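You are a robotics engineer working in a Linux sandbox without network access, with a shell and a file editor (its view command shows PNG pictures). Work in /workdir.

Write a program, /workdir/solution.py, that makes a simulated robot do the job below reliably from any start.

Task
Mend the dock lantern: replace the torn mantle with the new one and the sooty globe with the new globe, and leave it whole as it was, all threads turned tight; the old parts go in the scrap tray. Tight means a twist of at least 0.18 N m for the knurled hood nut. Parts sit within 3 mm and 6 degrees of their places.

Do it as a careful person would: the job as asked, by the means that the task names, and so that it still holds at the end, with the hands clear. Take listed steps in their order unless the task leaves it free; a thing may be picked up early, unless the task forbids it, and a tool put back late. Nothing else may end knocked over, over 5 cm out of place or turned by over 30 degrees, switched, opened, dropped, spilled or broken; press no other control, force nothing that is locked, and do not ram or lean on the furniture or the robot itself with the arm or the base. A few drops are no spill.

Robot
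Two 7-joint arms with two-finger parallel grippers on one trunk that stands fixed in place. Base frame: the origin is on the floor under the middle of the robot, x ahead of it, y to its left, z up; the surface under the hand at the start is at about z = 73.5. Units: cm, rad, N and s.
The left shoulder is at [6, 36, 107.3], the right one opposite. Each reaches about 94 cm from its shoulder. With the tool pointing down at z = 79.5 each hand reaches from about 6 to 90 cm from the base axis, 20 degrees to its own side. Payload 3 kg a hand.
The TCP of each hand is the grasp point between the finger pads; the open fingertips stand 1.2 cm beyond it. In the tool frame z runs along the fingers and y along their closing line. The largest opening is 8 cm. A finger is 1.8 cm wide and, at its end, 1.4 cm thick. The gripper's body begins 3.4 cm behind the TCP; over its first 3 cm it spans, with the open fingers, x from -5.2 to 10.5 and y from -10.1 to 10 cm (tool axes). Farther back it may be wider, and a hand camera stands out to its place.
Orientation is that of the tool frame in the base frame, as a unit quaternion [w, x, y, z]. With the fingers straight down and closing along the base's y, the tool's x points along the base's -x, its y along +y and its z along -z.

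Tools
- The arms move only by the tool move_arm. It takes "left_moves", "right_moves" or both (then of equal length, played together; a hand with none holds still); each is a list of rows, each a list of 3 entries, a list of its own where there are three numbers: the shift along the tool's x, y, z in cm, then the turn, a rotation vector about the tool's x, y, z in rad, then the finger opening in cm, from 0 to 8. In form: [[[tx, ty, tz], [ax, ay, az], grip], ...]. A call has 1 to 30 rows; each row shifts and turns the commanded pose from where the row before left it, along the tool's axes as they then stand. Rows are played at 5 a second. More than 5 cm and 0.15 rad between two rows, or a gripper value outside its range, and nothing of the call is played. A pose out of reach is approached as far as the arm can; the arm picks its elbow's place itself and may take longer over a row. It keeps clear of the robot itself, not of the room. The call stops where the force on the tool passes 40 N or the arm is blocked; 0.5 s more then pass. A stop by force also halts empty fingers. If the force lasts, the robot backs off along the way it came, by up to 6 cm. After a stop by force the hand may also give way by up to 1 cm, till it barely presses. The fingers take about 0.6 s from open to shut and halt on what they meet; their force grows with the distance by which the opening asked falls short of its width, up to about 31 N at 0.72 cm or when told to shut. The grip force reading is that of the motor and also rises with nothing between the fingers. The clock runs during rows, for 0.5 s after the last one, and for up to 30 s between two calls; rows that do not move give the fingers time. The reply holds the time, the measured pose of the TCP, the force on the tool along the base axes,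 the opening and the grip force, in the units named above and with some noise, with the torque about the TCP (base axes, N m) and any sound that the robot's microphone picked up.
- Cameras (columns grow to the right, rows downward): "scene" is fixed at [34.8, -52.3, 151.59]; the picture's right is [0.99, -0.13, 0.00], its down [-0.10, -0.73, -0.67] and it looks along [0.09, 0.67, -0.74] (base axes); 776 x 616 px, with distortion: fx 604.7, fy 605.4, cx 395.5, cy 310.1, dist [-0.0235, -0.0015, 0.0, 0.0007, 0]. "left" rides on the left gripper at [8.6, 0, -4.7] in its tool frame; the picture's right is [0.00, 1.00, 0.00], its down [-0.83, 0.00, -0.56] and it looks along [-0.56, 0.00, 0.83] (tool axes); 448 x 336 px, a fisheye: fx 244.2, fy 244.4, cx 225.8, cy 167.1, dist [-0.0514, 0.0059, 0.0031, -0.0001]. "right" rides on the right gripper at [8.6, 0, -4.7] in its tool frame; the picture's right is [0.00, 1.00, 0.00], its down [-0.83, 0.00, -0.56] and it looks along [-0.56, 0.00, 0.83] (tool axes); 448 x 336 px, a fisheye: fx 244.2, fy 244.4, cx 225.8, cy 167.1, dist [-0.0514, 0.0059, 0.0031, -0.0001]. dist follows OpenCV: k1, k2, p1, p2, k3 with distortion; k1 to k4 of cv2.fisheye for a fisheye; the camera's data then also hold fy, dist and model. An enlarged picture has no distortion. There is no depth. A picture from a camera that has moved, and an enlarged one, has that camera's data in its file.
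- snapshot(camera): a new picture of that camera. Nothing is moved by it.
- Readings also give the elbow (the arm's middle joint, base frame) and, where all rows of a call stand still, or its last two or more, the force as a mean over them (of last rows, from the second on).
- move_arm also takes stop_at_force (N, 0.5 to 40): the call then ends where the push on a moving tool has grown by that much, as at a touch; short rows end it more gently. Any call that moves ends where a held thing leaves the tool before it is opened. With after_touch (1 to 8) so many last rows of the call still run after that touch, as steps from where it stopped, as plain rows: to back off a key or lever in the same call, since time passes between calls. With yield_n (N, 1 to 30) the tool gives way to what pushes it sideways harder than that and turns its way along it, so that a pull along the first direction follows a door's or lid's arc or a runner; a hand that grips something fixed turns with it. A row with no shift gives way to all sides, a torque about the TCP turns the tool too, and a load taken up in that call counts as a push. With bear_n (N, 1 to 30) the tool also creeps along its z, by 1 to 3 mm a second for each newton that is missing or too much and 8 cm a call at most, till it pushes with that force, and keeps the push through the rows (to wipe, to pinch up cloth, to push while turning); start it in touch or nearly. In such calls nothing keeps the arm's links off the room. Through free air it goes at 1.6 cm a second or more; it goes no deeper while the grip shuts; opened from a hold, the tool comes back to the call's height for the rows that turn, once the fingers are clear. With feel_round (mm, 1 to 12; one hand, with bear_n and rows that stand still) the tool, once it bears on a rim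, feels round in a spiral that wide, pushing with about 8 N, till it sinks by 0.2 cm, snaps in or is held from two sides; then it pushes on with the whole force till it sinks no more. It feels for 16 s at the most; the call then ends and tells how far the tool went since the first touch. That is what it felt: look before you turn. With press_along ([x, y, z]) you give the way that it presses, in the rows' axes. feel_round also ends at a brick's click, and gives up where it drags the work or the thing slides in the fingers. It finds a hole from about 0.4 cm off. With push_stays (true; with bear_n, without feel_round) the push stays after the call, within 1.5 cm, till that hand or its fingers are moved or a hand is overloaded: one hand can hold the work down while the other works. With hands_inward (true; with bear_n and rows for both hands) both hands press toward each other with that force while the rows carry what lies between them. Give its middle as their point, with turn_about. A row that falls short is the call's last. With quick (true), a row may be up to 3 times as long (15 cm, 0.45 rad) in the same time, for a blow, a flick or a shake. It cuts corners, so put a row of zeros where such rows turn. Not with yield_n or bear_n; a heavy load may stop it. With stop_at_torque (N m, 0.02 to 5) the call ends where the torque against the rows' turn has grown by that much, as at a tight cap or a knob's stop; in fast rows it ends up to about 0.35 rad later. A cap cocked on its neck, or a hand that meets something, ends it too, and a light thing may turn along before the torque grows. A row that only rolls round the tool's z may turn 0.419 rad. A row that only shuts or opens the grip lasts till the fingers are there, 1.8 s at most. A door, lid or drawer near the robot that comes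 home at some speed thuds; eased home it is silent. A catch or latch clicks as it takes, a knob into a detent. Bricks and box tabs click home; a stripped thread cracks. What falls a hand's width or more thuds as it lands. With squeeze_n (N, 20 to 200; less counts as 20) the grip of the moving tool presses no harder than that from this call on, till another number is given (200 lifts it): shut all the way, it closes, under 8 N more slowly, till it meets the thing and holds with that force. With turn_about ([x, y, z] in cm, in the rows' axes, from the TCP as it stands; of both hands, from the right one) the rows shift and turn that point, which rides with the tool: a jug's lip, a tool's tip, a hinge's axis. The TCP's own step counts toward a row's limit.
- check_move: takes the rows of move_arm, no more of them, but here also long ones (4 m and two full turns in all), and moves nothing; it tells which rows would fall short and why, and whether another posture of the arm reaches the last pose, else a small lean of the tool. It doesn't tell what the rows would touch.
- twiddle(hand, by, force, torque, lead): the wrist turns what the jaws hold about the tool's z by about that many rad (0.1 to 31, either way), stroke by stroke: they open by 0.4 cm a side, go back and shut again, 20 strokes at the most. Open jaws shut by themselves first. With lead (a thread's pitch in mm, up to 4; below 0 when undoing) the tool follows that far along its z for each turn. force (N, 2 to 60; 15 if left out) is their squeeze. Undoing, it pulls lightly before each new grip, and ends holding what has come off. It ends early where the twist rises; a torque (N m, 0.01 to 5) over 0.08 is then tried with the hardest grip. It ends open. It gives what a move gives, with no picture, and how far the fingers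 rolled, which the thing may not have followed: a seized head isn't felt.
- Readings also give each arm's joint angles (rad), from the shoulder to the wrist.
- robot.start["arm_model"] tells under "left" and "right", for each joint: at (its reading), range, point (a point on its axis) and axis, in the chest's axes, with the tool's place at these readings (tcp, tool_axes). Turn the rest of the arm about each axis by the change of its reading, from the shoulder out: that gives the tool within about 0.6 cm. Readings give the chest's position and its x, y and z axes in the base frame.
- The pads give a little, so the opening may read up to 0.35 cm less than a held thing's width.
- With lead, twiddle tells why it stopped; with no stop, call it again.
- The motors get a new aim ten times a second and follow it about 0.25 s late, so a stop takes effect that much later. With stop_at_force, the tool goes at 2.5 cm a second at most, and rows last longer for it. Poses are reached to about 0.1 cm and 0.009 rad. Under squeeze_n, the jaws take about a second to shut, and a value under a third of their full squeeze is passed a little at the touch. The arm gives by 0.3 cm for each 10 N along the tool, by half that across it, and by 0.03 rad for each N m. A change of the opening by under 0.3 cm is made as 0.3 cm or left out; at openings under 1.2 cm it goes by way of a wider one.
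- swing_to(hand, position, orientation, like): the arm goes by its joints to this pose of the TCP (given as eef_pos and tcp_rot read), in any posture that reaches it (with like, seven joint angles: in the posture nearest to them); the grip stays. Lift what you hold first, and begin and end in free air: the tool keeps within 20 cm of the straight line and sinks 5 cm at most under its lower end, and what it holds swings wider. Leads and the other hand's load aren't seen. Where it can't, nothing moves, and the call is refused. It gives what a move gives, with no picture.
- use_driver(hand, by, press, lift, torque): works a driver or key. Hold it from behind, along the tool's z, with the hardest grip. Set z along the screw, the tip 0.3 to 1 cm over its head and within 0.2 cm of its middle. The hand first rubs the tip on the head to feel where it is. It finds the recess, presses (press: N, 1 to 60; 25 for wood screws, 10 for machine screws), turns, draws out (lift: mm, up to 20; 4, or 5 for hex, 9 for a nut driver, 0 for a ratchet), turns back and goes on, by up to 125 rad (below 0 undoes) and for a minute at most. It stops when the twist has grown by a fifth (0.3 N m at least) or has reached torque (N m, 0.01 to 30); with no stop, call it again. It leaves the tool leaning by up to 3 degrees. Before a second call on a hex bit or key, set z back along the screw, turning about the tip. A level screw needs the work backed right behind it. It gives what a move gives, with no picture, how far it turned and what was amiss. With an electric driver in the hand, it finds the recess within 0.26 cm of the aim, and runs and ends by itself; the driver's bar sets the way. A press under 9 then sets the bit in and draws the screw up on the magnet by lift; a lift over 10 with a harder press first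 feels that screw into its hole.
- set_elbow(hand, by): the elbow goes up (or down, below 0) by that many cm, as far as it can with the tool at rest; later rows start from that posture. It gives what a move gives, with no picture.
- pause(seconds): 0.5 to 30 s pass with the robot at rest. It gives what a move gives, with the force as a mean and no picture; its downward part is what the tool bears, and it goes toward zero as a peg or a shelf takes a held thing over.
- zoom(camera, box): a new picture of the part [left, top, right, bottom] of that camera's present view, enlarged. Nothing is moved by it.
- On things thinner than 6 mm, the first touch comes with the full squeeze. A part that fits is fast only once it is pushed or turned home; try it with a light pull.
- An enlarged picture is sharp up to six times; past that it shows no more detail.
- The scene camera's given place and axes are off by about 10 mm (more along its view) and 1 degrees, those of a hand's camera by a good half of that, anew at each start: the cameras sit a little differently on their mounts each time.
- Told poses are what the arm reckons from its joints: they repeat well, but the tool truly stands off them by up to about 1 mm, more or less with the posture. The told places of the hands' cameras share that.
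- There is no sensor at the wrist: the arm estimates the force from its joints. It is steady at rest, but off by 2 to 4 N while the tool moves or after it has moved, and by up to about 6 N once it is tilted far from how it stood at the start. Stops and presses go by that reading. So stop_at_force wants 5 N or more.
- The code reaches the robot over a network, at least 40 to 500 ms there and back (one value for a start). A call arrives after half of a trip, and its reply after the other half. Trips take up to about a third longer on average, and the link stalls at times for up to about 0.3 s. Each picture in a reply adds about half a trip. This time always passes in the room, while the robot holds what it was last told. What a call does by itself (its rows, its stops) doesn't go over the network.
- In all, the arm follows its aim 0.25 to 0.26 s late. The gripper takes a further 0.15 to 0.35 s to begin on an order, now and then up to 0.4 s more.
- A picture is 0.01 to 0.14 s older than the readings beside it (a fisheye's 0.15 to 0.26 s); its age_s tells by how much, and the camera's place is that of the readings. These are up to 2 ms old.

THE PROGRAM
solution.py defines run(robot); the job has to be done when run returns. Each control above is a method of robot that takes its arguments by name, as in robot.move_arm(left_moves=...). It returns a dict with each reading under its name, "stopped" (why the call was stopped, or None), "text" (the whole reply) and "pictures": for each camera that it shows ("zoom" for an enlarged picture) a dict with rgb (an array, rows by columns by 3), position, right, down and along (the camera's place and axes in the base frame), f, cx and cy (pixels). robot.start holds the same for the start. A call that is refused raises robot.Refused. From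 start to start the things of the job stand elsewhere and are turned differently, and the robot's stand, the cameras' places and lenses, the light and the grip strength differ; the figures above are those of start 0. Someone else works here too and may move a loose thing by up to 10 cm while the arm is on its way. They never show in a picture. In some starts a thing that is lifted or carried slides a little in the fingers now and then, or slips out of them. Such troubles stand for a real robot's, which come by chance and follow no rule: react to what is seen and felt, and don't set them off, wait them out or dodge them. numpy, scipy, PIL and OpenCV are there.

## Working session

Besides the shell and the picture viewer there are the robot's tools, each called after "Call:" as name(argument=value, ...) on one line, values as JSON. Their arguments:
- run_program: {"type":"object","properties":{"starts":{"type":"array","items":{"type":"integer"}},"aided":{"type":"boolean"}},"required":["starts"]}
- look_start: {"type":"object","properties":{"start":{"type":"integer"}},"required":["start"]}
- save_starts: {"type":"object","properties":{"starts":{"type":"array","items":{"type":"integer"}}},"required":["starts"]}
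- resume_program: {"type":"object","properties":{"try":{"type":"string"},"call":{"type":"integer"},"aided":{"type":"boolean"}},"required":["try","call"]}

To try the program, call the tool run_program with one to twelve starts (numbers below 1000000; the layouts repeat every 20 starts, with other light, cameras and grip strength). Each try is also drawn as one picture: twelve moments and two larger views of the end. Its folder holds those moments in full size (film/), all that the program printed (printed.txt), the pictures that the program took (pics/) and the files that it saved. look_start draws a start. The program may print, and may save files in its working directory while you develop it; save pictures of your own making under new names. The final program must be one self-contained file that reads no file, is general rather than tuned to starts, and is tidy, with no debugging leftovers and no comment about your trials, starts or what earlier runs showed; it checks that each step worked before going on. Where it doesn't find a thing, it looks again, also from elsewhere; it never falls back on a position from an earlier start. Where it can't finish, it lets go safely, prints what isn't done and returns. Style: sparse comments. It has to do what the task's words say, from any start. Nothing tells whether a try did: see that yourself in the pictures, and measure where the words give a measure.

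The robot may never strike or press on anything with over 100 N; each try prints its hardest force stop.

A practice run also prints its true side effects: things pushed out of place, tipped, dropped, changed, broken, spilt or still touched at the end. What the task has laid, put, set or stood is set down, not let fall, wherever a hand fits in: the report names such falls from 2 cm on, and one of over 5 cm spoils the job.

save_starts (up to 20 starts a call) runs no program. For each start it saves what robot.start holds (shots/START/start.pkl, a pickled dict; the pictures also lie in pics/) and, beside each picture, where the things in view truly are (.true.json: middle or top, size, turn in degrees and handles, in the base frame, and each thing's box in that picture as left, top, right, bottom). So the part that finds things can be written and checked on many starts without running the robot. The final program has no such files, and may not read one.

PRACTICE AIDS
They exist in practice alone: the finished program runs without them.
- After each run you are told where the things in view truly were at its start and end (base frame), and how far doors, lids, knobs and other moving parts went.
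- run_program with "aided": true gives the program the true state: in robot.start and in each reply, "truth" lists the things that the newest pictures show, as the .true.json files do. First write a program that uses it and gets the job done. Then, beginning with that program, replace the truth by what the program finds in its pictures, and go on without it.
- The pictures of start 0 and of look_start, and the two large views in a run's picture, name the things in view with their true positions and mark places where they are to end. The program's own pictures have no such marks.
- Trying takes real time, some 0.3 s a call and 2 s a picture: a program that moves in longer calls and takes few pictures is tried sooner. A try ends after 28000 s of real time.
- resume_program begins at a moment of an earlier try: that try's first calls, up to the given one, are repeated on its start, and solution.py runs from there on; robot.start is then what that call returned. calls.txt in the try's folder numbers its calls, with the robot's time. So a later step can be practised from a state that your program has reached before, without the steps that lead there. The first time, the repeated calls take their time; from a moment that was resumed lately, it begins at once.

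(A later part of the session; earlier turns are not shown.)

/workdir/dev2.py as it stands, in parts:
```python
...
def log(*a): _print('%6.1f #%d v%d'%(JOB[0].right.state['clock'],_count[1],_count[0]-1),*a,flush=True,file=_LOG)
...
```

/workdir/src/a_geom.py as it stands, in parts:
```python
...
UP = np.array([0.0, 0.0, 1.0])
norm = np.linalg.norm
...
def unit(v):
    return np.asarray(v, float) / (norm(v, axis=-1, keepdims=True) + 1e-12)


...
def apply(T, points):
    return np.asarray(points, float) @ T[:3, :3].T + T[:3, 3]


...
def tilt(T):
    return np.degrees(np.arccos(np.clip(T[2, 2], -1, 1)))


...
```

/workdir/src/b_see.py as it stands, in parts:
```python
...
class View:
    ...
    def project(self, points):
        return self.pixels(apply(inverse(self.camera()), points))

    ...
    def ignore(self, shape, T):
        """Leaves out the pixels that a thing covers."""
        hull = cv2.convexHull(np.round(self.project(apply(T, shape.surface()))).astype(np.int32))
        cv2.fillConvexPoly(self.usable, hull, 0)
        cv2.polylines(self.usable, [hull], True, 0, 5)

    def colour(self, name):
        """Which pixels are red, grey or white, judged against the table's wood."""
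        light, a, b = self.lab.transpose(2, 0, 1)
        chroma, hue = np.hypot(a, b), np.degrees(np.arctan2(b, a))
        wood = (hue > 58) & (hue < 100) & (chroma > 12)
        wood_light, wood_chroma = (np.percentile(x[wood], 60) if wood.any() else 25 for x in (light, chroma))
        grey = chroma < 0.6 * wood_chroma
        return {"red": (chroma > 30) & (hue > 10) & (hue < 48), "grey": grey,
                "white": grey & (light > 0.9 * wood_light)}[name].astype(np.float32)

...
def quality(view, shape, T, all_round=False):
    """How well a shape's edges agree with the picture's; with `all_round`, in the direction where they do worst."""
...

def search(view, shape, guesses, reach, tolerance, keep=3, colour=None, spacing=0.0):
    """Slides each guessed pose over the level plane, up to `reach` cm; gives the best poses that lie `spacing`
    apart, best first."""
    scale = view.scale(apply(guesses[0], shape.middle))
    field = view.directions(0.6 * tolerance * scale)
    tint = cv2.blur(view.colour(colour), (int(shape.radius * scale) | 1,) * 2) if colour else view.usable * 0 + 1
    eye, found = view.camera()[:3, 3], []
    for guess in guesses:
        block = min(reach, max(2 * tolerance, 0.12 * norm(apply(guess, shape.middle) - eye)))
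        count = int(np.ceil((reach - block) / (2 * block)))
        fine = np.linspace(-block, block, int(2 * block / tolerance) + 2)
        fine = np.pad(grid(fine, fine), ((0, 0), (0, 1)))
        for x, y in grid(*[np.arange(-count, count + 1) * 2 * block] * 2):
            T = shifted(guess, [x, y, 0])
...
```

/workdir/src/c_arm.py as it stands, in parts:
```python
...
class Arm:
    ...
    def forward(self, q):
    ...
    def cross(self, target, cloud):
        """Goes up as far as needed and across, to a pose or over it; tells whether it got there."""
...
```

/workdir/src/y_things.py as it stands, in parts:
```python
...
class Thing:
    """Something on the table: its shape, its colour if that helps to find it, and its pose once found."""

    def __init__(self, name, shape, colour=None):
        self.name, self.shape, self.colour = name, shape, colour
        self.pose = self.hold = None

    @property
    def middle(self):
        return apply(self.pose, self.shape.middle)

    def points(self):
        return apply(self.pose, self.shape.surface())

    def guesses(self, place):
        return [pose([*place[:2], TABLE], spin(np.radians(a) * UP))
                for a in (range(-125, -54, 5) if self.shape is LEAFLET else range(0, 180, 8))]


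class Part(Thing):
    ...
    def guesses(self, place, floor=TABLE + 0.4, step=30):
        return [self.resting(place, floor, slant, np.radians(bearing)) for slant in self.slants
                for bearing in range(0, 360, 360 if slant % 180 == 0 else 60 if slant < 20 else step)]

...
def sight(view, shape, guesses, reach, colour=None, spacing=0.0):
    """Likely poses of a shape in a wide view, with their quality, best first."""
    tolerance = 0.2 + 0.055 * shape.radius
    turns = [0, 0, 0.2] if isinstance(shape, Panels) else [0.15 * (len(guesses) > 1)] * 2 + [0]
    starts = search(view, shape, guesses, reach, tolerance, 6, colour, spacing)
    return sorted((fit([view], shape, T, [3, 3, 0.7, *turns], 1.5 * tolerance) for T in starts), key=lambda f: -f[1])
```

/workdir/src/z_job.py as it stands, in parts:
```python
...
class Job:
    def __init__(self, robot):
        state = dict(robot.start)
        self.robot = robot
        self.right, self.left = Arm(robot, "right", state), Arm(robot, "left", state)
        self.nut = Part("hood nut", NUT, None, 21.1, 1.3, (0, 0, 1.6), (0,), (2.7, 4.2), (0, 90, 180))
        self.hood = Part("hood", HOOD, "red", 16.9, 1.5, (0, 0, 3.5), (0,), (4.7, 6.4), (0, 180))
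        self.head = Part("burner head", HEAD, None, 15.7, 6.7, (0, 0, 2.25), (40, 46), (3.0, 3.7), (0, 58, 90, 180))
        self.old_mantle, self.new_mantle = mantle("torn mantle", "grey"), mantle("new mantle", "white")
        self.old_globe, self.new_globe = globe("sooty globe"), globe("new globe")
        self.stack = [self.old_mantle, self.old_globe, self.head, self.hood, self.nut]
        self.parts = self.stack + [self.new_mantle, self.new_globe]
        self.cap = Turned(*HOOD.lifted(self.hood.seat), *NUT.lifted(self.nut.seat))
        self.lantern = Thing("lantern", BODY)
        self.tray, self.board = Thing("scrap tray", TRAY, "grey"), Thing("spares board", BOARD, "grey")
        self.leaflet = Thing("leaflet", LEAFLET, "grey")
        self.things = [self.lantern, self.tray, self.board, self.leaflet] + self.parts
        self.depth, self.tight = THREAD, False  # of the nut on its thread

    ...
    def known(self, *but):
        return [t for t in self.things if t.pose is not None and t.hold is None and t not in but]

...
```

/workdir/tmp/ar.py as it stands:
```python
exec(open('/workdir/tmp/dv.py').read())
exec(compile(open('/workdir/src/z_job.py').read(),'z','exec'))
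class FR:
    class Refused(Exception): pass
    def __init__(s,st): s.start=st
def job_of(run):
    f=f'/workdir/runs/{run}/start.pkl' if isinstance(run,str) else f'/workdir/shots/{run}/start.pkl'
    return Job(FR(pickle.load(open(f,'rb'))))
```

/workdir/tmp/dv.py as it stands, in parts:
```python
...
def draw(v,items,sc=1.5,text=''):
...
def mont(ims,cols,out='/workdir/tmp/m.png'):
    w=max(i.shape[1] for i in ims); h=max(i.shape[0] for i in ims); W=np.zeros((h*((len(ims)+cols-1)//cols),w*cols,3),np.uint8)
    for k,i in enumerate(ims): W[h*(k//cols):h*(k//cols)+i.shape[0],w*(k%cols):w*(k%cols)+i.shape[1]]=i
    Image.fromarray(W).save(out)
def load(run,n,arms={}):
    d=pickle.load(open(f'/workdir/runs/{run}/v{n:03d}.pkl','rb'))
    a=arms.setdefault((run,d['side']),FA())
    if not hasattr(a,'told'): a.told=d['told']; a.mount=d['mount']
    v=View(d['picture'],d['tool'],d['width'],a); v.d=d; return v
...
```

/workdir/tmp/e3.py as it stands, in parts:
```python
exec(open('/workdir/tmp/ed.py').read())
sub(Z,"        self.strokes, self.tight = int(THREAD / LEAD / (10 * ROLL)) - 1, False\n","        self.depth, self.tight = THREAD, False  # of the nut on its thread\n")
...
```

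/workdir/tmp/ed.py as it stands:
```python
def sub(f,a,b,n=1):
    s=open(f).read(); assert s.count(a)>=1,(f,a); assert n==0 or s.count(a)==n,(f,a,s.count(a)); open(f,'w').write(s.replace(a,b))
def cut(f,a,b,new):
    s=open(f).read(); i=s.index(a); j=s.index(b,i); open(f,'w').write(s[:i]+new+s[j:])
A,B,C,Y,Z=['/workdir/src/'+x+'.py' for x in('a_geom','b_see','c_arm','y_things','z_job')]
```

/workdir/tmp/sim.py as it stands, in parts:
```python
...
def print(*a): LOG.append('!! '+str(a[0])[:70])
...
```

View /workdir/runs/026_start10/film.png

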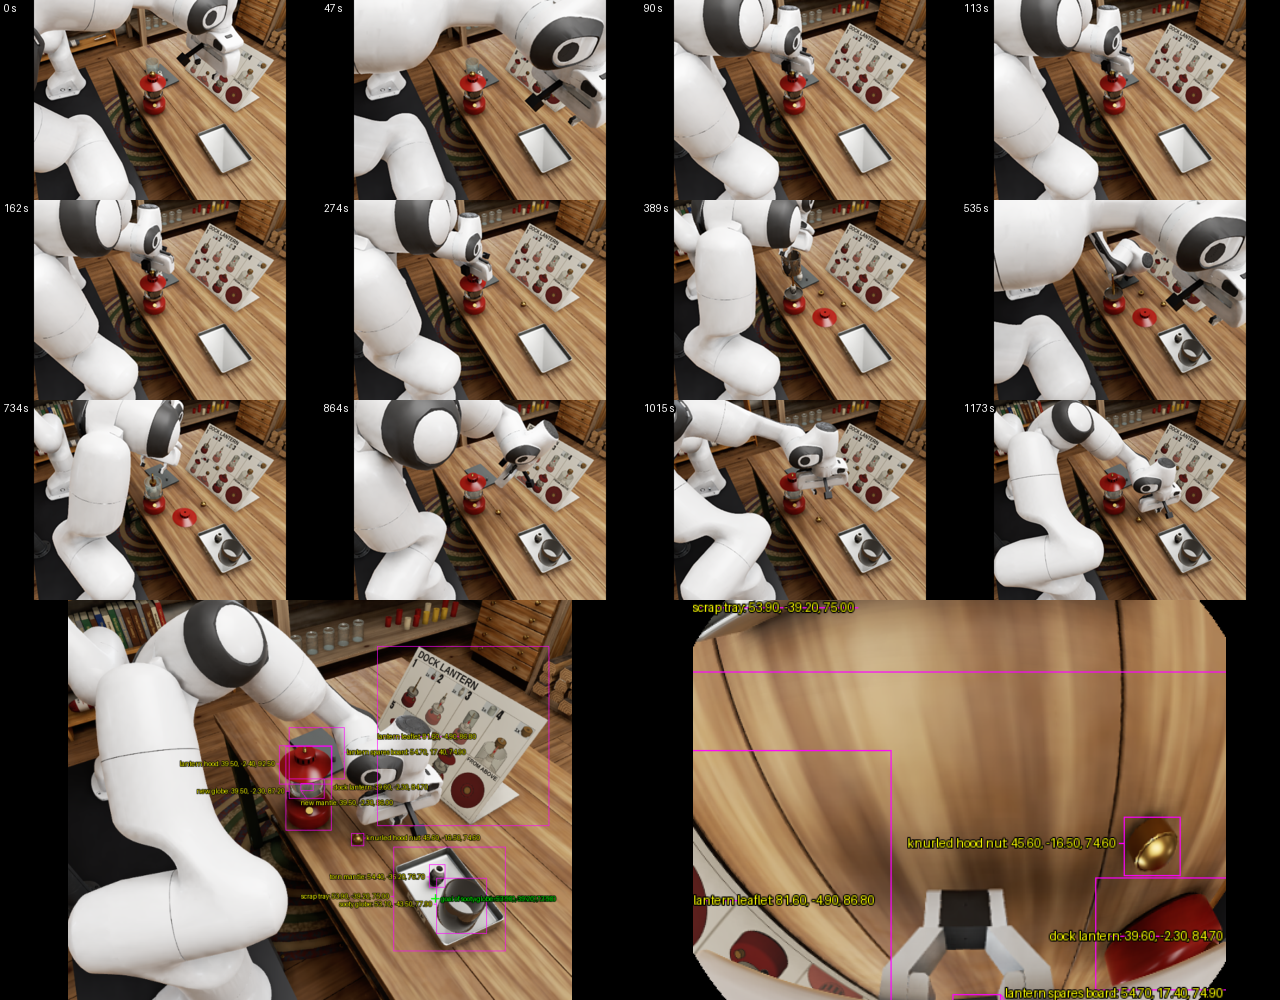

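```bash
cd /workdir && sed -n '/STAGED DROP burner/,$p' runs/026_start4/log.txt | cut -c1-170 | head -24; grep -E 'limit at|swing' runs/026_start4/log.txt | cut -c1-200|head -5; echo; sed -n '/STAGED DROP new globe/,$p' runs/026_start8/log.txt | grep -v -E 'twist| hold |lantern moved' | cut -c1-170 | head -62
```

```text
 680.5 #367 v68 STAGED DROP burner head tumble
 693.6 #374 v68 !! Trying again, as the burner head slipped out.
 695.1 #375 v68  let go burner head [54.19 -7.22 85.18] tilt 70.0 ERR [-3.51 -3.12 10.18] (true tilt 90) hd -120 lean 30 [-0.28  0.48  0.83  2.44  0.5  -0.09 -1.15]
 705.0 #377 v68  find burner head [54.19 -7.22 85.18]
 718.6 #381 v70   inspect burner head None q0.61
 721.8 #383 v71   inspect burner head None q0.65
 731.5 #386 v71     swing_to  [ 42.61   5.   117.49]  None
 734.4 #388 v72   inspect burner head None q0.59
 740.7 #392 v73   inspect burner head None q0.58
 757.2 #397 v75   inspect burner head None q0.43
 765.4 #401 v76   inspect burner head None q0.60
 774.8 #405 v77   inspect burner head None q0.68
 787.0 #409 v79   inspect burner head None q0.58
 790.4 #411 v80   inspect burner head None q0.57
 793.3 #413 v81   inspect burner head None q0.54
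 797.3 #415 v82   inspect burner head None q0.54
 809.3 #419 v84   inspect burner head None q0.58
 812.1 #421 v85   inspect burner head None q0.52
 815.5 #423 v86   inspect burner head None q0.56
 818.9 #425 v87   inspect burner head None q0.60
 829.9 #429 v89   inspect burner head None q0.54
 836.3 #432 v90   inspect burner head [36.03  4.64 77.28] tilt 89.7 ERR [-21.67   8.74   2.28] (true tilt 90) q0.59
 844.4 #436 v91   inspect burner head None q0.73
 844.4 #436 v91 !! Trying again, as the burner head is not where it was.
 731.5 #386 v71     swing_to  [ 42.61   5.   117.49]  None
 953.6 #483 v109     swing_to  [ 38.05   8.71 117.52]  None
 995.7 #499 v115     swing_to  [ 16.06  18.01 117.48]  None
1001.3 #504 v115     swing_to  [ 23.38  16.22 117.47]  None
1077.5 #533 v126     swing_to  [ 26.56  15.02 117.49]  None

 621.8 #302 v55 STAGED DROP new globe plain
 626.0 #305 v55 !! Trying again, as the new globe slipped out.
 627.6 #306 v55  let go new globe [66.23 43.38 83.35] tilt 0.1 ERR [ 0.73 -1.42  5.05] (true tilt 12) hd 120 lean 45 [ 0.15  0.61 -0.06  1.76 -0.6   1.33 -0.64]
 637.7 #308 v55  find new globe [66.23 43.38 83.35]
 643.9 #312 v57   inspect new globe [65.54 44.88 78.12] tilt 12.4 ERR [ 0.04  0.08 -0.18] (true tilt 12) q0.74
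 647.6 #314 v58   inspect new globe None q0.22
 647.6 #314 v58 !! Trying again, as the new globe is not where it was.
 658.5 #316 v58  find new globe [65.54 44.88 78.12]
 666.5 #320 v60   inspect new globe [70.96 49.55 77.36] tilt 0.0 ERR [-0.04  0.05 -0.14] (true tilt 0) q0.86
 669.7 #322 v61   inspect new globe [70.95 49.54 77.42] tilt 0.0 ERR [-0.05  0.04 -0.08] (true tilt 0) q0.91
 674.8 #325 v62   inspect new globe [70.94 49.53 77.43] tilt 0.0 ERR [-0.06  0.03 -0.07] (true tilt 0) q0.90
 684.4 #331 v62  closed new globe 0.46 43.3 hd 60 lean 45 [ 0.25  0.78 -0.41  1.8  -1.16  0.42 -1.04]
 715.0 #345 v65     touch [58.03  1.38 90.85] [-3.0, -1.2, -3.8] : the force on the tool changed by as much
 716.5 #346 v65  let go new globe [56.97  5.06 87.14] tilt 0.0 ERR [ 0.07 -0.04 -0.06] (true tilt 0) hd 20 lean 50 [ 0.67  0.39  0.04  2.09 -1.44  0.76 -0.92]
 720.7 #349 v66  on rod new globe True [56.88  5.07 87.25] tilt 0.0 ERR [-0.02 -0.03  0.05] (true tilt 0) [0.71 0.71 0.5 ] q0.71
 728.0 #350 v66 MOVE burner head fit_on
 733.1 #352 v67   inspect burner head [ 84.69 -21.73  74.53] tilt 0.0 ERR [ 0.09 -0.03 -0.07] (true tilt 0) q0.92
 738.3 #355 v68   inspect burner head [ 84.67 -21.73  74.57] tilt 0.0 ERR [ 0.07 -0.03 -0.03] (true tilt 0) q0.91
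 747.7 #361 v68  closed burner head 3.04 42.8 hd 80 lean 40 [0.   1.26 0.12 0.95 0.74 0.92 1.32]
 751.0 #362 v68 STAGED DROP burner head tumble
 762.8 #365 v68    SOUND heard: thud
 767.1 #368 v68 !! Trying again, as the burner head slipped out.
 768.7 #369 v68  let go burner head [65.19  1.54 87.35] tilt 70.2 ERR [-0.01 -0.06  2.15] (true tilt 67) hd -20 lean 30 [ 0.09  1.12  0.68  0.99 -0.2   1.51 -2.2 ]
 778.4 #371 v68  find burner head [65.19  1.54 87.35]
 796.7 #376 v70   inspect burner head [65.47  9.16 74.05] tilt 0.0 ERR [  0.27   7.56 -11.15] (true tilt 67) q0.82
 807.5 #379 v71   inspect burner head [65.36  9.18 74.03] tilt 0.0 ERR [  0.16   7.58 -11.17] (true tilt 67) q0.91
 812.4 #382 v72   inspect burner head [65.35  9.2  73.96] tilt 0.0 ERR [  0.15   7.6  -11.24] (true tilt 67) q0.86
 821.8 #388 v72  closed burner head 3.1 43.2 hd -130 lean 46 [ 0.28  1.02 -0.05  1.37  0.79  1.29  0.68]
 837.3 #396 v74     touch [68.35  4.7  75.19] [2.2, -0.8, 0.8] ): the force on the tool changed by as muc
 839.2 #397 v74  let go burner head [68.33  4.69 73.93] tilt 0.2 ERR [ 0.03 -0.01 -0.67] (true tilt 180) hd -120 lean 50 [0.26 1.11 0.01 1.23 0.89 1.25 0.82]
 842.8 #400 v75   inspect burner head [68.3   4.65 74.41] tilt 0.0 ERR [ 0.   -0.05 -0.19] (true tilt 180) q0.93
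 855.4 #404 v76   inspect burner head [68.4   4.74 74.01] tilt 0.0 ERR [ 0.1   0.04 -0.59] (true tilt 180) q0.85
 860.5 #407 v77   inspect burner head [68.43  4.68 74.59] tilt 178.2 ERR [ 0.13 -0.02 -0.01] (true tilt 180) q0.74
 860.5 #407 v77 !! Trying again, as the burner head is not where it was.
 880.7 #412 v78   inspect burner head [68.42  4.75 74.43] tilt 0.0 ERR [ 0.12  0.05 -0.17] (true tilt 180) q0.89
 880.7 #412 v78 !! Trying again, as the burner head is not where it was.
 898.5 #416 v79   inspect burner head [68.39  4.69 74.6 ] tilt 178.1 ERR [ 0.09 -0.01 -0.  ] (true tilt 180) q0.79
 898.5 #416 v79 !! Trying again, as the burner head is not where it was.
 916.4 #420 v80   inspect burner head [68.4   4.67 74.66] tilt 179.8 ERR [ 0.1  -0.03  0.06] (true tilt 180) q0.85
 923.4 #423 v81   inspect burner head [68.37  4.72 74.36] tilt 0.0 ERR [ 0.07  0.02 -0.24] (true tilt 180) q0.92
 923.4 #423 v81 !! Trying again, as the burner head is not where it was.
 943.3 #428 v82   inspect burner head [68.39  4.74 74.08] tilt 0.0 ERR [ 0.09  0.04 -0.52] (true tilt 180) q0.82
 948.3 #431 v83   inspect burner head [68.42  4.71 74.6 ] tilt 178.2 ERR [ 0.12  0.01 -0.  ] (true tilt 180) q0.75
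 948.3 #431 v83 !! Trying again, as the burner head is not where it was.
 968.9 #436 v84   inspect burner head [68.33  4.75 74.42] tilt 0.0 ERR [ 0.03  0.05 -0.18] (true tilt 180) q0.91
 968.9 #436 v84 !! Trying again, as the burner head is not where it was.
 986.8 #440 v85   inspect burner head [68.41  4.74 74.04] tilt 0.0 ERR [ 0.11  0.04 -0.56] (true tilt 180) q0.83
 992.1 #443 v86   inspect burner head [68.38  4.73 74.57] tilt 178.2 ERR [ 0.08  0.03 -0.03] (true tilt 180) q0.75
 992.1 #443 v86 !! Trying again, as the burner head is not where it was.
1012.7 #448 v87   inspect burner head [68.44  4.7  74.53] tilt 177.6 ERR [ 0.14 -0.   -0.07] (true tilt 180) q0.77
1020.0 #451 v88   inspect burner head [68.42  4.71 74.63] tilt 179.3 ERR [0.12 0.01 0.03] (true tilt 180) q0.67
1036.9 #461 v88  closed burner head 2.92 43.2 hd 126 lean 36 [0.26 1.22 0.33 1.05 0.35 1.07 1.15]
1056.5 #469 v90     touch [ 79.49 -23.5   75.62] [-0.2, 0.7, 1.2] d): the force on the tool changed by as mu
1058.0 #470 v90  let go burner head [ 79.59 -24.02  75.34] tilt 112.6 ERR [ 0.09 -0.52  0.34] (true tilt 90) hd 100 lean 31 [ 0.49  1.16 -0.34  1.15 -0.28  0.97  1.91]
1061.6 #473 v91   inspect burner head [ 79.56 -23.47  75.04] tilt 90.3 ERR [0.06 0.03 0.04] (true tilt 90) q0.78
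1072.3 #476 v92   inspect burner head [ 79.55 -23.48  75.07] tilt 90.1 ERR [0.05 0.02 0.07] (true tilt 90) q0.81
1079.0 #479 v93   inspect burner head [ 79.48 -23.43  75.05] tilt 89.8 ERR [-0.02  0.07  0.05] (true tilt 90) q0.83
1095.4 #489 v93  closed burner head 2.97 42.8 hd -80 lean 26 [-0.36  1.27  0.69  1.16 -0.26  0.95 -1.66]
1115.4 #497 v95     touch [ 84.56 -22.19  75.32] [-2.1, -0.9, 0.6] d): the force on the tool changed by as mu
1116.9 #498 v95  let go burner head [ 84.57 -22.23  74.74] tilt 9.3 ERR [0.07 0.27 0.14] (true tilt 0) hd 80 lean 54 [-0.19  1.35  0.41  0.93  0.68  0.93  1.2 ]
1121.0 #501 v96   inspect burner head [ 84.53 -22.46  74.54] tilt 0.0 ERR [ 0.03  0.04 -0.06] (true tilt 0) q0.97
1123.8 #503 v97   inspect burner head [ 84.51 -22.47  74.58] tilt 0.0 ERR [ 0.01  0.03 -0.02] (true tilt 0) q0.92
```

```bash
cd /workdir && cat > tmp/el.py <<'E'
exec(open('/workdir/tmp/ar.py').read())
import re
for run in sys.argv[1:]:
    j=job_of(run); out=[]
    for l in open(f'runs/{run}/log.txt'):
        m=re.search(r'(closed|let go) ([a-z ]+?) [\[\d].*\[([-\d. ]+)\]$',l.strip())
        if not m: continue
        a=j.left if 'new' in m[2] else j.right; q=np.array(m[3].split(),float)
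        p=a.forward(q[None])[2][0]; s,e,w=p[1],p[3],p[5]; ax=unit(w-s); r=(e-s)-ax*((e-s)@ax); top=unit(UP-ax*ax[2])
        out.append('%.0f/%.1f'%(np.degrees(np.arctan2(np.cross(top,r)@ax,top@r)),norm(r)*top[2]-r[2]))
    print(run,' '.join(out))
E
python tmp/el.py 018_start0 018_start1 018_start12 018_start15 018_start6 018_start9 026_start10 026_start8
```

```text
018_start0 22/1.4 16/1.0 20/0.7 11/0.4 3/0.0 9/0.3 2/0.0 12/0.5 9/0.3 4/0.0 -3/0.0 1/0.0 -3/0.0 6/0.1 12/0.4 1/0.0 4/0.1 2/0.0 16/0.9
018_start1 6/0.1 3/0.0 3/0.0 6/0.1 3/0.0 5/0.1 -2/0.0 6/0.1 0/0.0 3/0.0 10/0.2 -23/0.8 -41/3.3 -28/2.0 -14/0.8 -8/0.3 -18/1.1 8/0.2 6/0.1 -7/0.1 2/0.0 6/0.1 6/0.1
018_start12 22/0.8 16/0.8 24/1.5 7/0.2 10/0.4 8/0.3 7/0.2 13/0.5 4/0.0 -6/0.2 -41/3.4 -11/0.2 -11/0.4 -2/0.0 -9/0.2 7/0.2 6/0.1 21/1.2 16/0.9 19/0.6 17/1.0
018_start15 35/3.1 24/2.2 24/1.7 24/1.6 23/1.0 22/1.4 12/0.5 19/1.2 15/0.9 13/0.7 21/1.0 26/1.9 12/0.5 20/1.4 7/0.2 21/1.3 14/0.7 6/0.1 6/0.2 10/0.3 4/0.1
018_start6 1/0.0 -1/0.0 5/0.1 1/0.0 -11/0.5 1/0.0 -11/0.6 -4/0.0 -5/0.1 -5/0.1 -11/0.5 -2/0.0 -7/0.2 -12/0.5 1/0.0 4/0.0 -0/0.0 -2/0.0 -2/0.0
018_start9 7/0.2 3/0.0 5/0.1 8/0.2 11/0.3 10/0.3 3/0.0 10/0.3 7/0.2 1/0.0 -2/0.0 3/0.0 -3/0.0 12/0.5 8/0.3 10/0.4 7/0.2 13/0.6 2/0.0
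026_start10 2/0.0 -0/0.0 -2/0.0 -0/0.0 -0/0.0 2/0.0 -1/0.0 4/0.1 3/0.0 5/0.1 4/0.1 0/0.0 -10/0.5 -0/0.0 -6/0.1 -3/0.0 -7/0.1 -1/0.0 -7/0.2 2/0.0 9/0.3 17/0.7 13/0.6 5/0.1 -1/0.0 -0/0.0 21/1.9 -48/7.5 -48/7.5 -44/7.6 -44/7.8 24/2.4
026_start8 14/0.7 18/1.1 19/0.5 9/0.2 7/0.1 13/0.5 6/0.1 14/0.5 8/0.1 5/0.1 5/0.1 2/0.0 -7/0.1 2/0.0 2/0.0 17/0.9 -1/0.0 7/0.1 34/1.6 -2/0.0 1/0.0 18/0.5 -18/0.6 38/2.6 24/0.7 16/0.3 17/0.9 4/0.0 4/0.0 15/0.3 9/0.3 5/0.1 17/0.9 11/0.2 26/0.9 -2/0.0 6/0.2 -5/0.1 40/1.8 6/0.0 17/0.9
```

```bash
cd /workdir && cat > tmp/w2.py <<'E'
exec(open('/workdir/tmp/ar.py').read())
run='026_start4'; j=job_of(run); ims=[]
for n in (69,70,74,78):
    v=load(run,n,{}); tr=v.d['truth']['burner head']; p=j.head
    t0=time.time(); r=sight(v,p.shape,p.guesses(v.d['point']),22,None,1.0) if n!=70 else []
    print(n,v.d['point'],v.picture['rgb'].shape,tr['centre'],v.project(np.array(tr['centre'])),[(apply(T,p.shape.middle)[:2].round().tolist(),round(tilt(T)),round(q,2),round(quality(v,p.shape,T,True),2)) for T,q in r],round(time.time()-t0))
    ims.append(draw(v,[(p.shape,T) for T,q in r],1.0,str(n)))
mont(ims,4)
E
python tmp/w2.py
```

```text
69 [54.19 -7.22 75.5 ] (448, 448, 3) [57.7, -4.1, 75.0] [204.93 274.16] [([73.0, -12.0], 168, 0.7, 0.57), ([58.0, -19.0], 165, 0.67, 0.62), ([47.0, 9.0], 175, 0.64, 0.39), ([54.0, -32.0], 87, 0.6, -0.57), ([47.0, 0.0], 97, 0.48, -0.41), ([66.0, -23.0], 93, 0.41, -0.22)] 6
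70 [ 53.71 -31.56  75.57] (448, 448, 3) [57.7, -4.1, 75.0] [1426.98 -453.88] [] 0
74 [54.19  8.78 75.5 ] (448, 448, 3) [57.7, -4.1, 75.0] [248.37 158.63] [([52.0, 8.0], 91, 0.54, -0.48), ([54.0, 4.0], 93, 0.53, -0.68), ([54.0, 6.0], 102, 0.52, -0.47), ([65.0, -14.0], 88, 0.51, -0.54), ([61.0, -9.0], 62, 0.47, -0.16), ([78.0, 23.0], 85, 0.37, 0.22)] 5
78 [ 54.19 -23.22  75.5 ] (448, 448, 3) [57.7, -4.1, 75.0] [357.17 271.72] [([58.0, -18.0], 180, 0.73, 0.7), ([72.0, -12.0], 34, 0.68, 0.6), ([52.0, -29.0], 95, 0.65, -0.39), ([52.0, -31.0], 84, 0.55, -0.57), ([54.0, -43.0], 92, 0.54, -0.57), ([52.0, -41.0], 87, 0.34, -0.38)] 5
```

View /workdir/tmp/m.png

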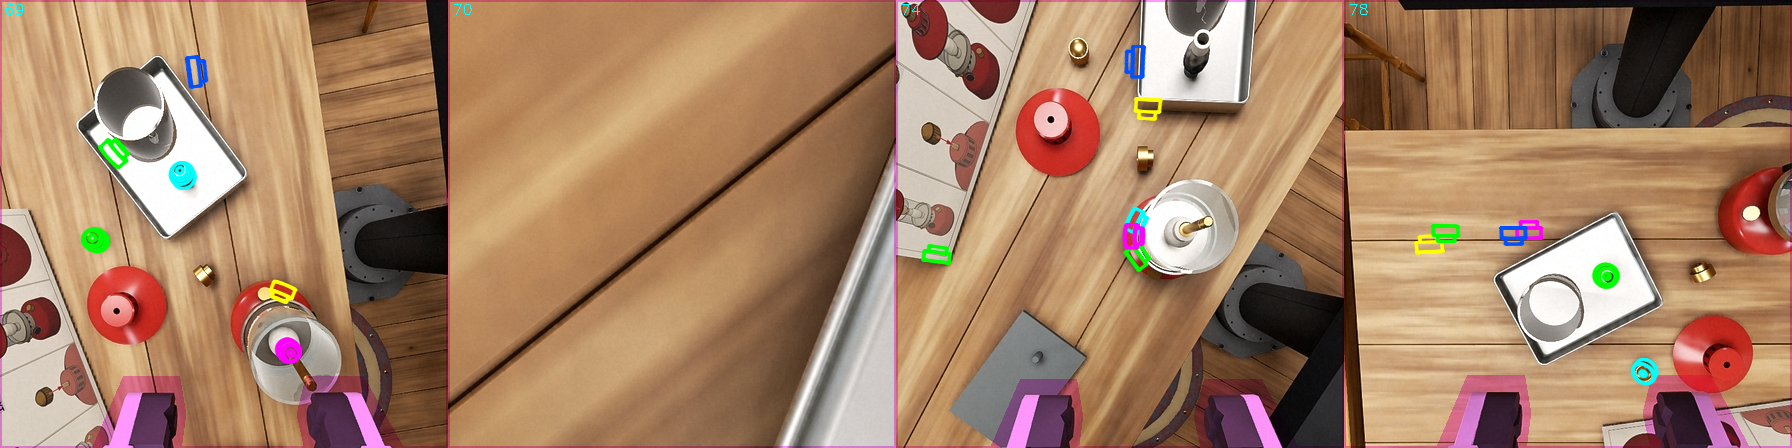

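```bash
cd /workdir && cat > tmp/e4.py <<'E'
exec(open('/workdir/tmp/ed.py').read())
cut(B,"    def colour(self, name):","        light, a, b =",'''    def marks(self, name):
        """Which pixels are red, grey or white, judged against the table's wood, or busy with edges of all ways."""
        if name == "busy":
            t = cv2.GaussianBlur(self.tensor * self.usable[..., None], (0, 0), 3)
            return (t[..., 2] - np.hypot(t[..., 0], t[..., 1]) > 1.5 + 0.1 * t[..., 2]).astype(np.float32)
''')
s=open(B).read().replace("view.colour(colour)","view.marks(mark)").replace("colour=None","mark=None").replace("if colour else","if mark else"); open(B,'w').write(s)
s=open(Y).read().replace("its colour if that helps","a mark in pictures that helps").replace("colour","mark"); open(Y,'w').write(s)
s=open(Z).read().replace(".colour",".mark").replace('NUT, None,','NUT, "busy",').replace('HEAD, None,','HEAD, "busy",'); open(Z,'w').write(s)
E
python tmp/e4.py; grep -n 'colour' src/*.py; cat > tmp/w3.py <<'E'
exec(open('/workdir/tmp/ar.py').read())
import re
NM={'hood nut':'knurled hood nut','hood':'lantern hood'}
def cases(run,maxn=7):
    out=[]; sts=sorted(glob.glob(f'/workdir/runs/{run}/state*.pkl'),key=lambda f:int(f.split('state')[1][:-4]))
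    fs=[(int(m[1]),m[2]) for l in open(f'/workdir/runs/{run}/log.txt') for m in [re.match(r' *[\d.]+ #\d+ v(-?\d+) +find ([a-z ]+) \[',l)] if m]
    for f in sorted(glob.glob(f'/workdir/runs/{run}/v*.pkl')):
        d=pickle.load(open(f,'rb')); n=int(f[-7:-4])
        if d['size']!=50: continue
        name=[x for k,x in fs if k<n][-1]
        if 'new' in name and n<20: continue
        st=[s for s in sts if int(s.split('state')[1][:-4])<=d['call']]
        out.append((run,n,name,st[-1]))
    return out[:maxn]
def one(c):
    run,n,name,st=c; j=job_of(run); S=pickle.load(open(st,'rb')); v=load(run,n,{})
    for t in j.things: t.pose=S['poses'][t.name][0]
    p=[p for p in j.parts if p.name==name][0]; p.pose=None
    for t in j.known(j.tray,j.board): v.ignore(t.shape,t.pose)
    tr=v.d['truth'].get(NM.get(name,name)); t0=time.time()
    r=sight(v,p.shape,p.guesses(v.d['point']),22,p.mark,1.0)
    return '%s %d %s tilt %s off %.0f: '%(run,n,name,tr['tilt'],norm(tr['centre']-v.d['point']))+' '.join('[e%.1f t%d q%.2f w%.2f]'%(norm(apply(T,p.shape.middle)-tr['centre']),tilt(T),q,quality(v,p.shape,T,True)) for T,q in r[:4])+' %.0fs'%(time.time()-t0)
if __name__=='__main__':
    from multiprocessing import Pool
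    C=sum([cases(r) for r in sys.argv[1:]],[])
    with Pool(2) as P:
        for x in P.imap(one,C): print(x)
E
export OMP_NUM_THREADS=1 OPENBLAS_NUM_THREADS=1; python tmp/w3.py 026_start4 026_start8 026_start10 018_start9 018_start6 017_start0
```

```text
026_start4 33 sooty globe tilt 0 off 2: [e2.6 t99 q0.78 w0.49] [e0.1 t0 q0.68 w0.63] [e22.3 t88 q0.63 w-0.20] [e7.9 t81 q0.63 w0.39] 2s
026_start4 43 new mantle tilt 99 off 6: [e0.2 t78 q0.72 w0.58] [e13.6 t89 q0.44 w-0.05] [e1.8 t12 q0.41 w0.05] [e1.8 t92 q0.37 w0.08] 2s
026_start4 69 burner head tilt 90 off 5: [e25.8 t86 q0.54 w-0.16] [e0.5 t60 q0.51 w0.37] [e0.5 t53 q0.47 w0.28] [e23.8 t83 q0.44 w0.23] 4s
026_start4 74 burner head tilt 90 off 13: [e12.4 t61 q0.69 w-0.08] [e1.4 t170 q0.57 w0.53] [e0.9 t67 q0.46 w0.23] [e24.1 t66 q0.44 w-0.11] 4s
026_start4 78 burner head tilt 90 off 19: [e0.4 t63 q0.56 w0.50] [e25.5 t61 q0.44 w0.24] [e24.7 t64 q0.36 w-0.17] [e26.7 t70 q0.35 w-0.11] 5s
026_start4 83 burner head tilt 90 off 11: [e0.6 t59 q0.53 w0.35] [e8.5 t92 q0.49 w0.00] [e15.0 t60 q0.48 w-0.07] [e0.8 t56 q0.43 w0.28] 3s
026_start4 88 burner head tilt 90 off 14: [e29.1 t80 q0.60 w-0.30] [e22.8 t92 q0.58 w-0.23] [e27.4 t93 q0.57 w-0.35] [e22.4 t86 q0.50 w-0.10] 4s
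026_start8 46 new mantle tilt 0 off 2: [e0.4 t8 q0.72 w0.65] [e17.6 t100 q0.60 w0.07] [e2.5 t92 q0.38 w0.18] [e1.9 t92 q0.37 w0.08] 2s
026_start8 56 new globe tilt 12 off 3: [e0.2 t12 q0.84 w0.82] [e1.7 t10 q0.69 w0.63] [e17.5 t96 q0.54 w-0.25] [e20.5 t88 q0.40 w0.18] 2s
026_start8 59 new globe tilt 0 off 7: [e0.2 t0 q0.80 w0.77] [e1.4 t7 q0.59 w0.56] [e31.6 t83 q0.49 w-0.08] [e20.5 t95 q0.47 w0.12] 2s
026_start8 69 burner head tilt 67 off 10: [e13.4 t10 q0.95 w0.94] [e13.8 t48 q0.61 w0.56] [e21.2 t81 q0.60 w-0.66] [e23.8 t72 q0.40 w-0.14] 4s
026_start8 105 hood tilt 0 off 0: [e0.2 t0 q0.97 w0.94] [e17.2 t175 q0.36 w0.18] [e20.5 t174 q0.16 w0.13] [e4.4 t171 q0.12 w0.04] 0s
026_start8 115 hood nut tilt 180 off 5: [e2.0 t0 q0.96 w0.95] [e29.2 t86 q0.57 w-0.44] [e19.3 t94 q0.53 w-0.63] [e13.9 t13 q0.38 w0.18] 2s
026_start10 64 burner head tilt 0 off 2: [e0.2 t1 q0.95 w0.94] [e1.3 t21 q0.86 w0.84] [e22.4 t62 q0.54 w-0.42] [e20.3 t21 q0.46 w0.28] 4s
026_start10 80 hood nut tilt 0 off 6: [e0.2 t3 q0.72 w0.56] [e19.5 t22 q0.69 w0.53] [e12.6 t91 q0.54 w-0.41] [e14.1 t18 q0.41 w0.23] 2s
026_start10 84 hood nut tilt 0 off 2: [e0.3 t8 q0.75 w0.71] [e24.1 t80 q0.53 w-0.28] [e15.4 t92 q0.43 w-0.38] [e22.9 t84 q0.23 w-0.13] 2s
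026_start10 88 hood nut tilt 0 off 1: [e0.2 t4 q0.69 w0.64] [e18.2 t21 q0.60 w0.20] [e24.3 t64 q0.53 w-0.29] [e26.2 t29 q0.45 w0.30] 2s
018_start9 57 burner head tilt 0 off 9: [e0.8 t9 q0.96 w0.95] [e16.2 t60 q0.60 w-0.14] [e3.2 t88 q0.57 w-0.22] [e3.1 t85 q0.38 w0.02] 4s
018_start6 61 hood tilt 0 off 8: [e0.3 t0 q0.83 w0.80] [e25.2 t170 q0.30 w0.12] [e4.1 t176 q0.21 w0.10] [e26.9 t1 q0.16 w-0.03] 0s
017_start0 72 hood nut tilt 180 off 12: [e0.8 t0 q0.91 w0.90] [e31.5 t85 q0.56 w-0.33] [e23.2 t89 q0.55 w-0.37] [e13.9 t4 q0.49 w0.32] 2s
```

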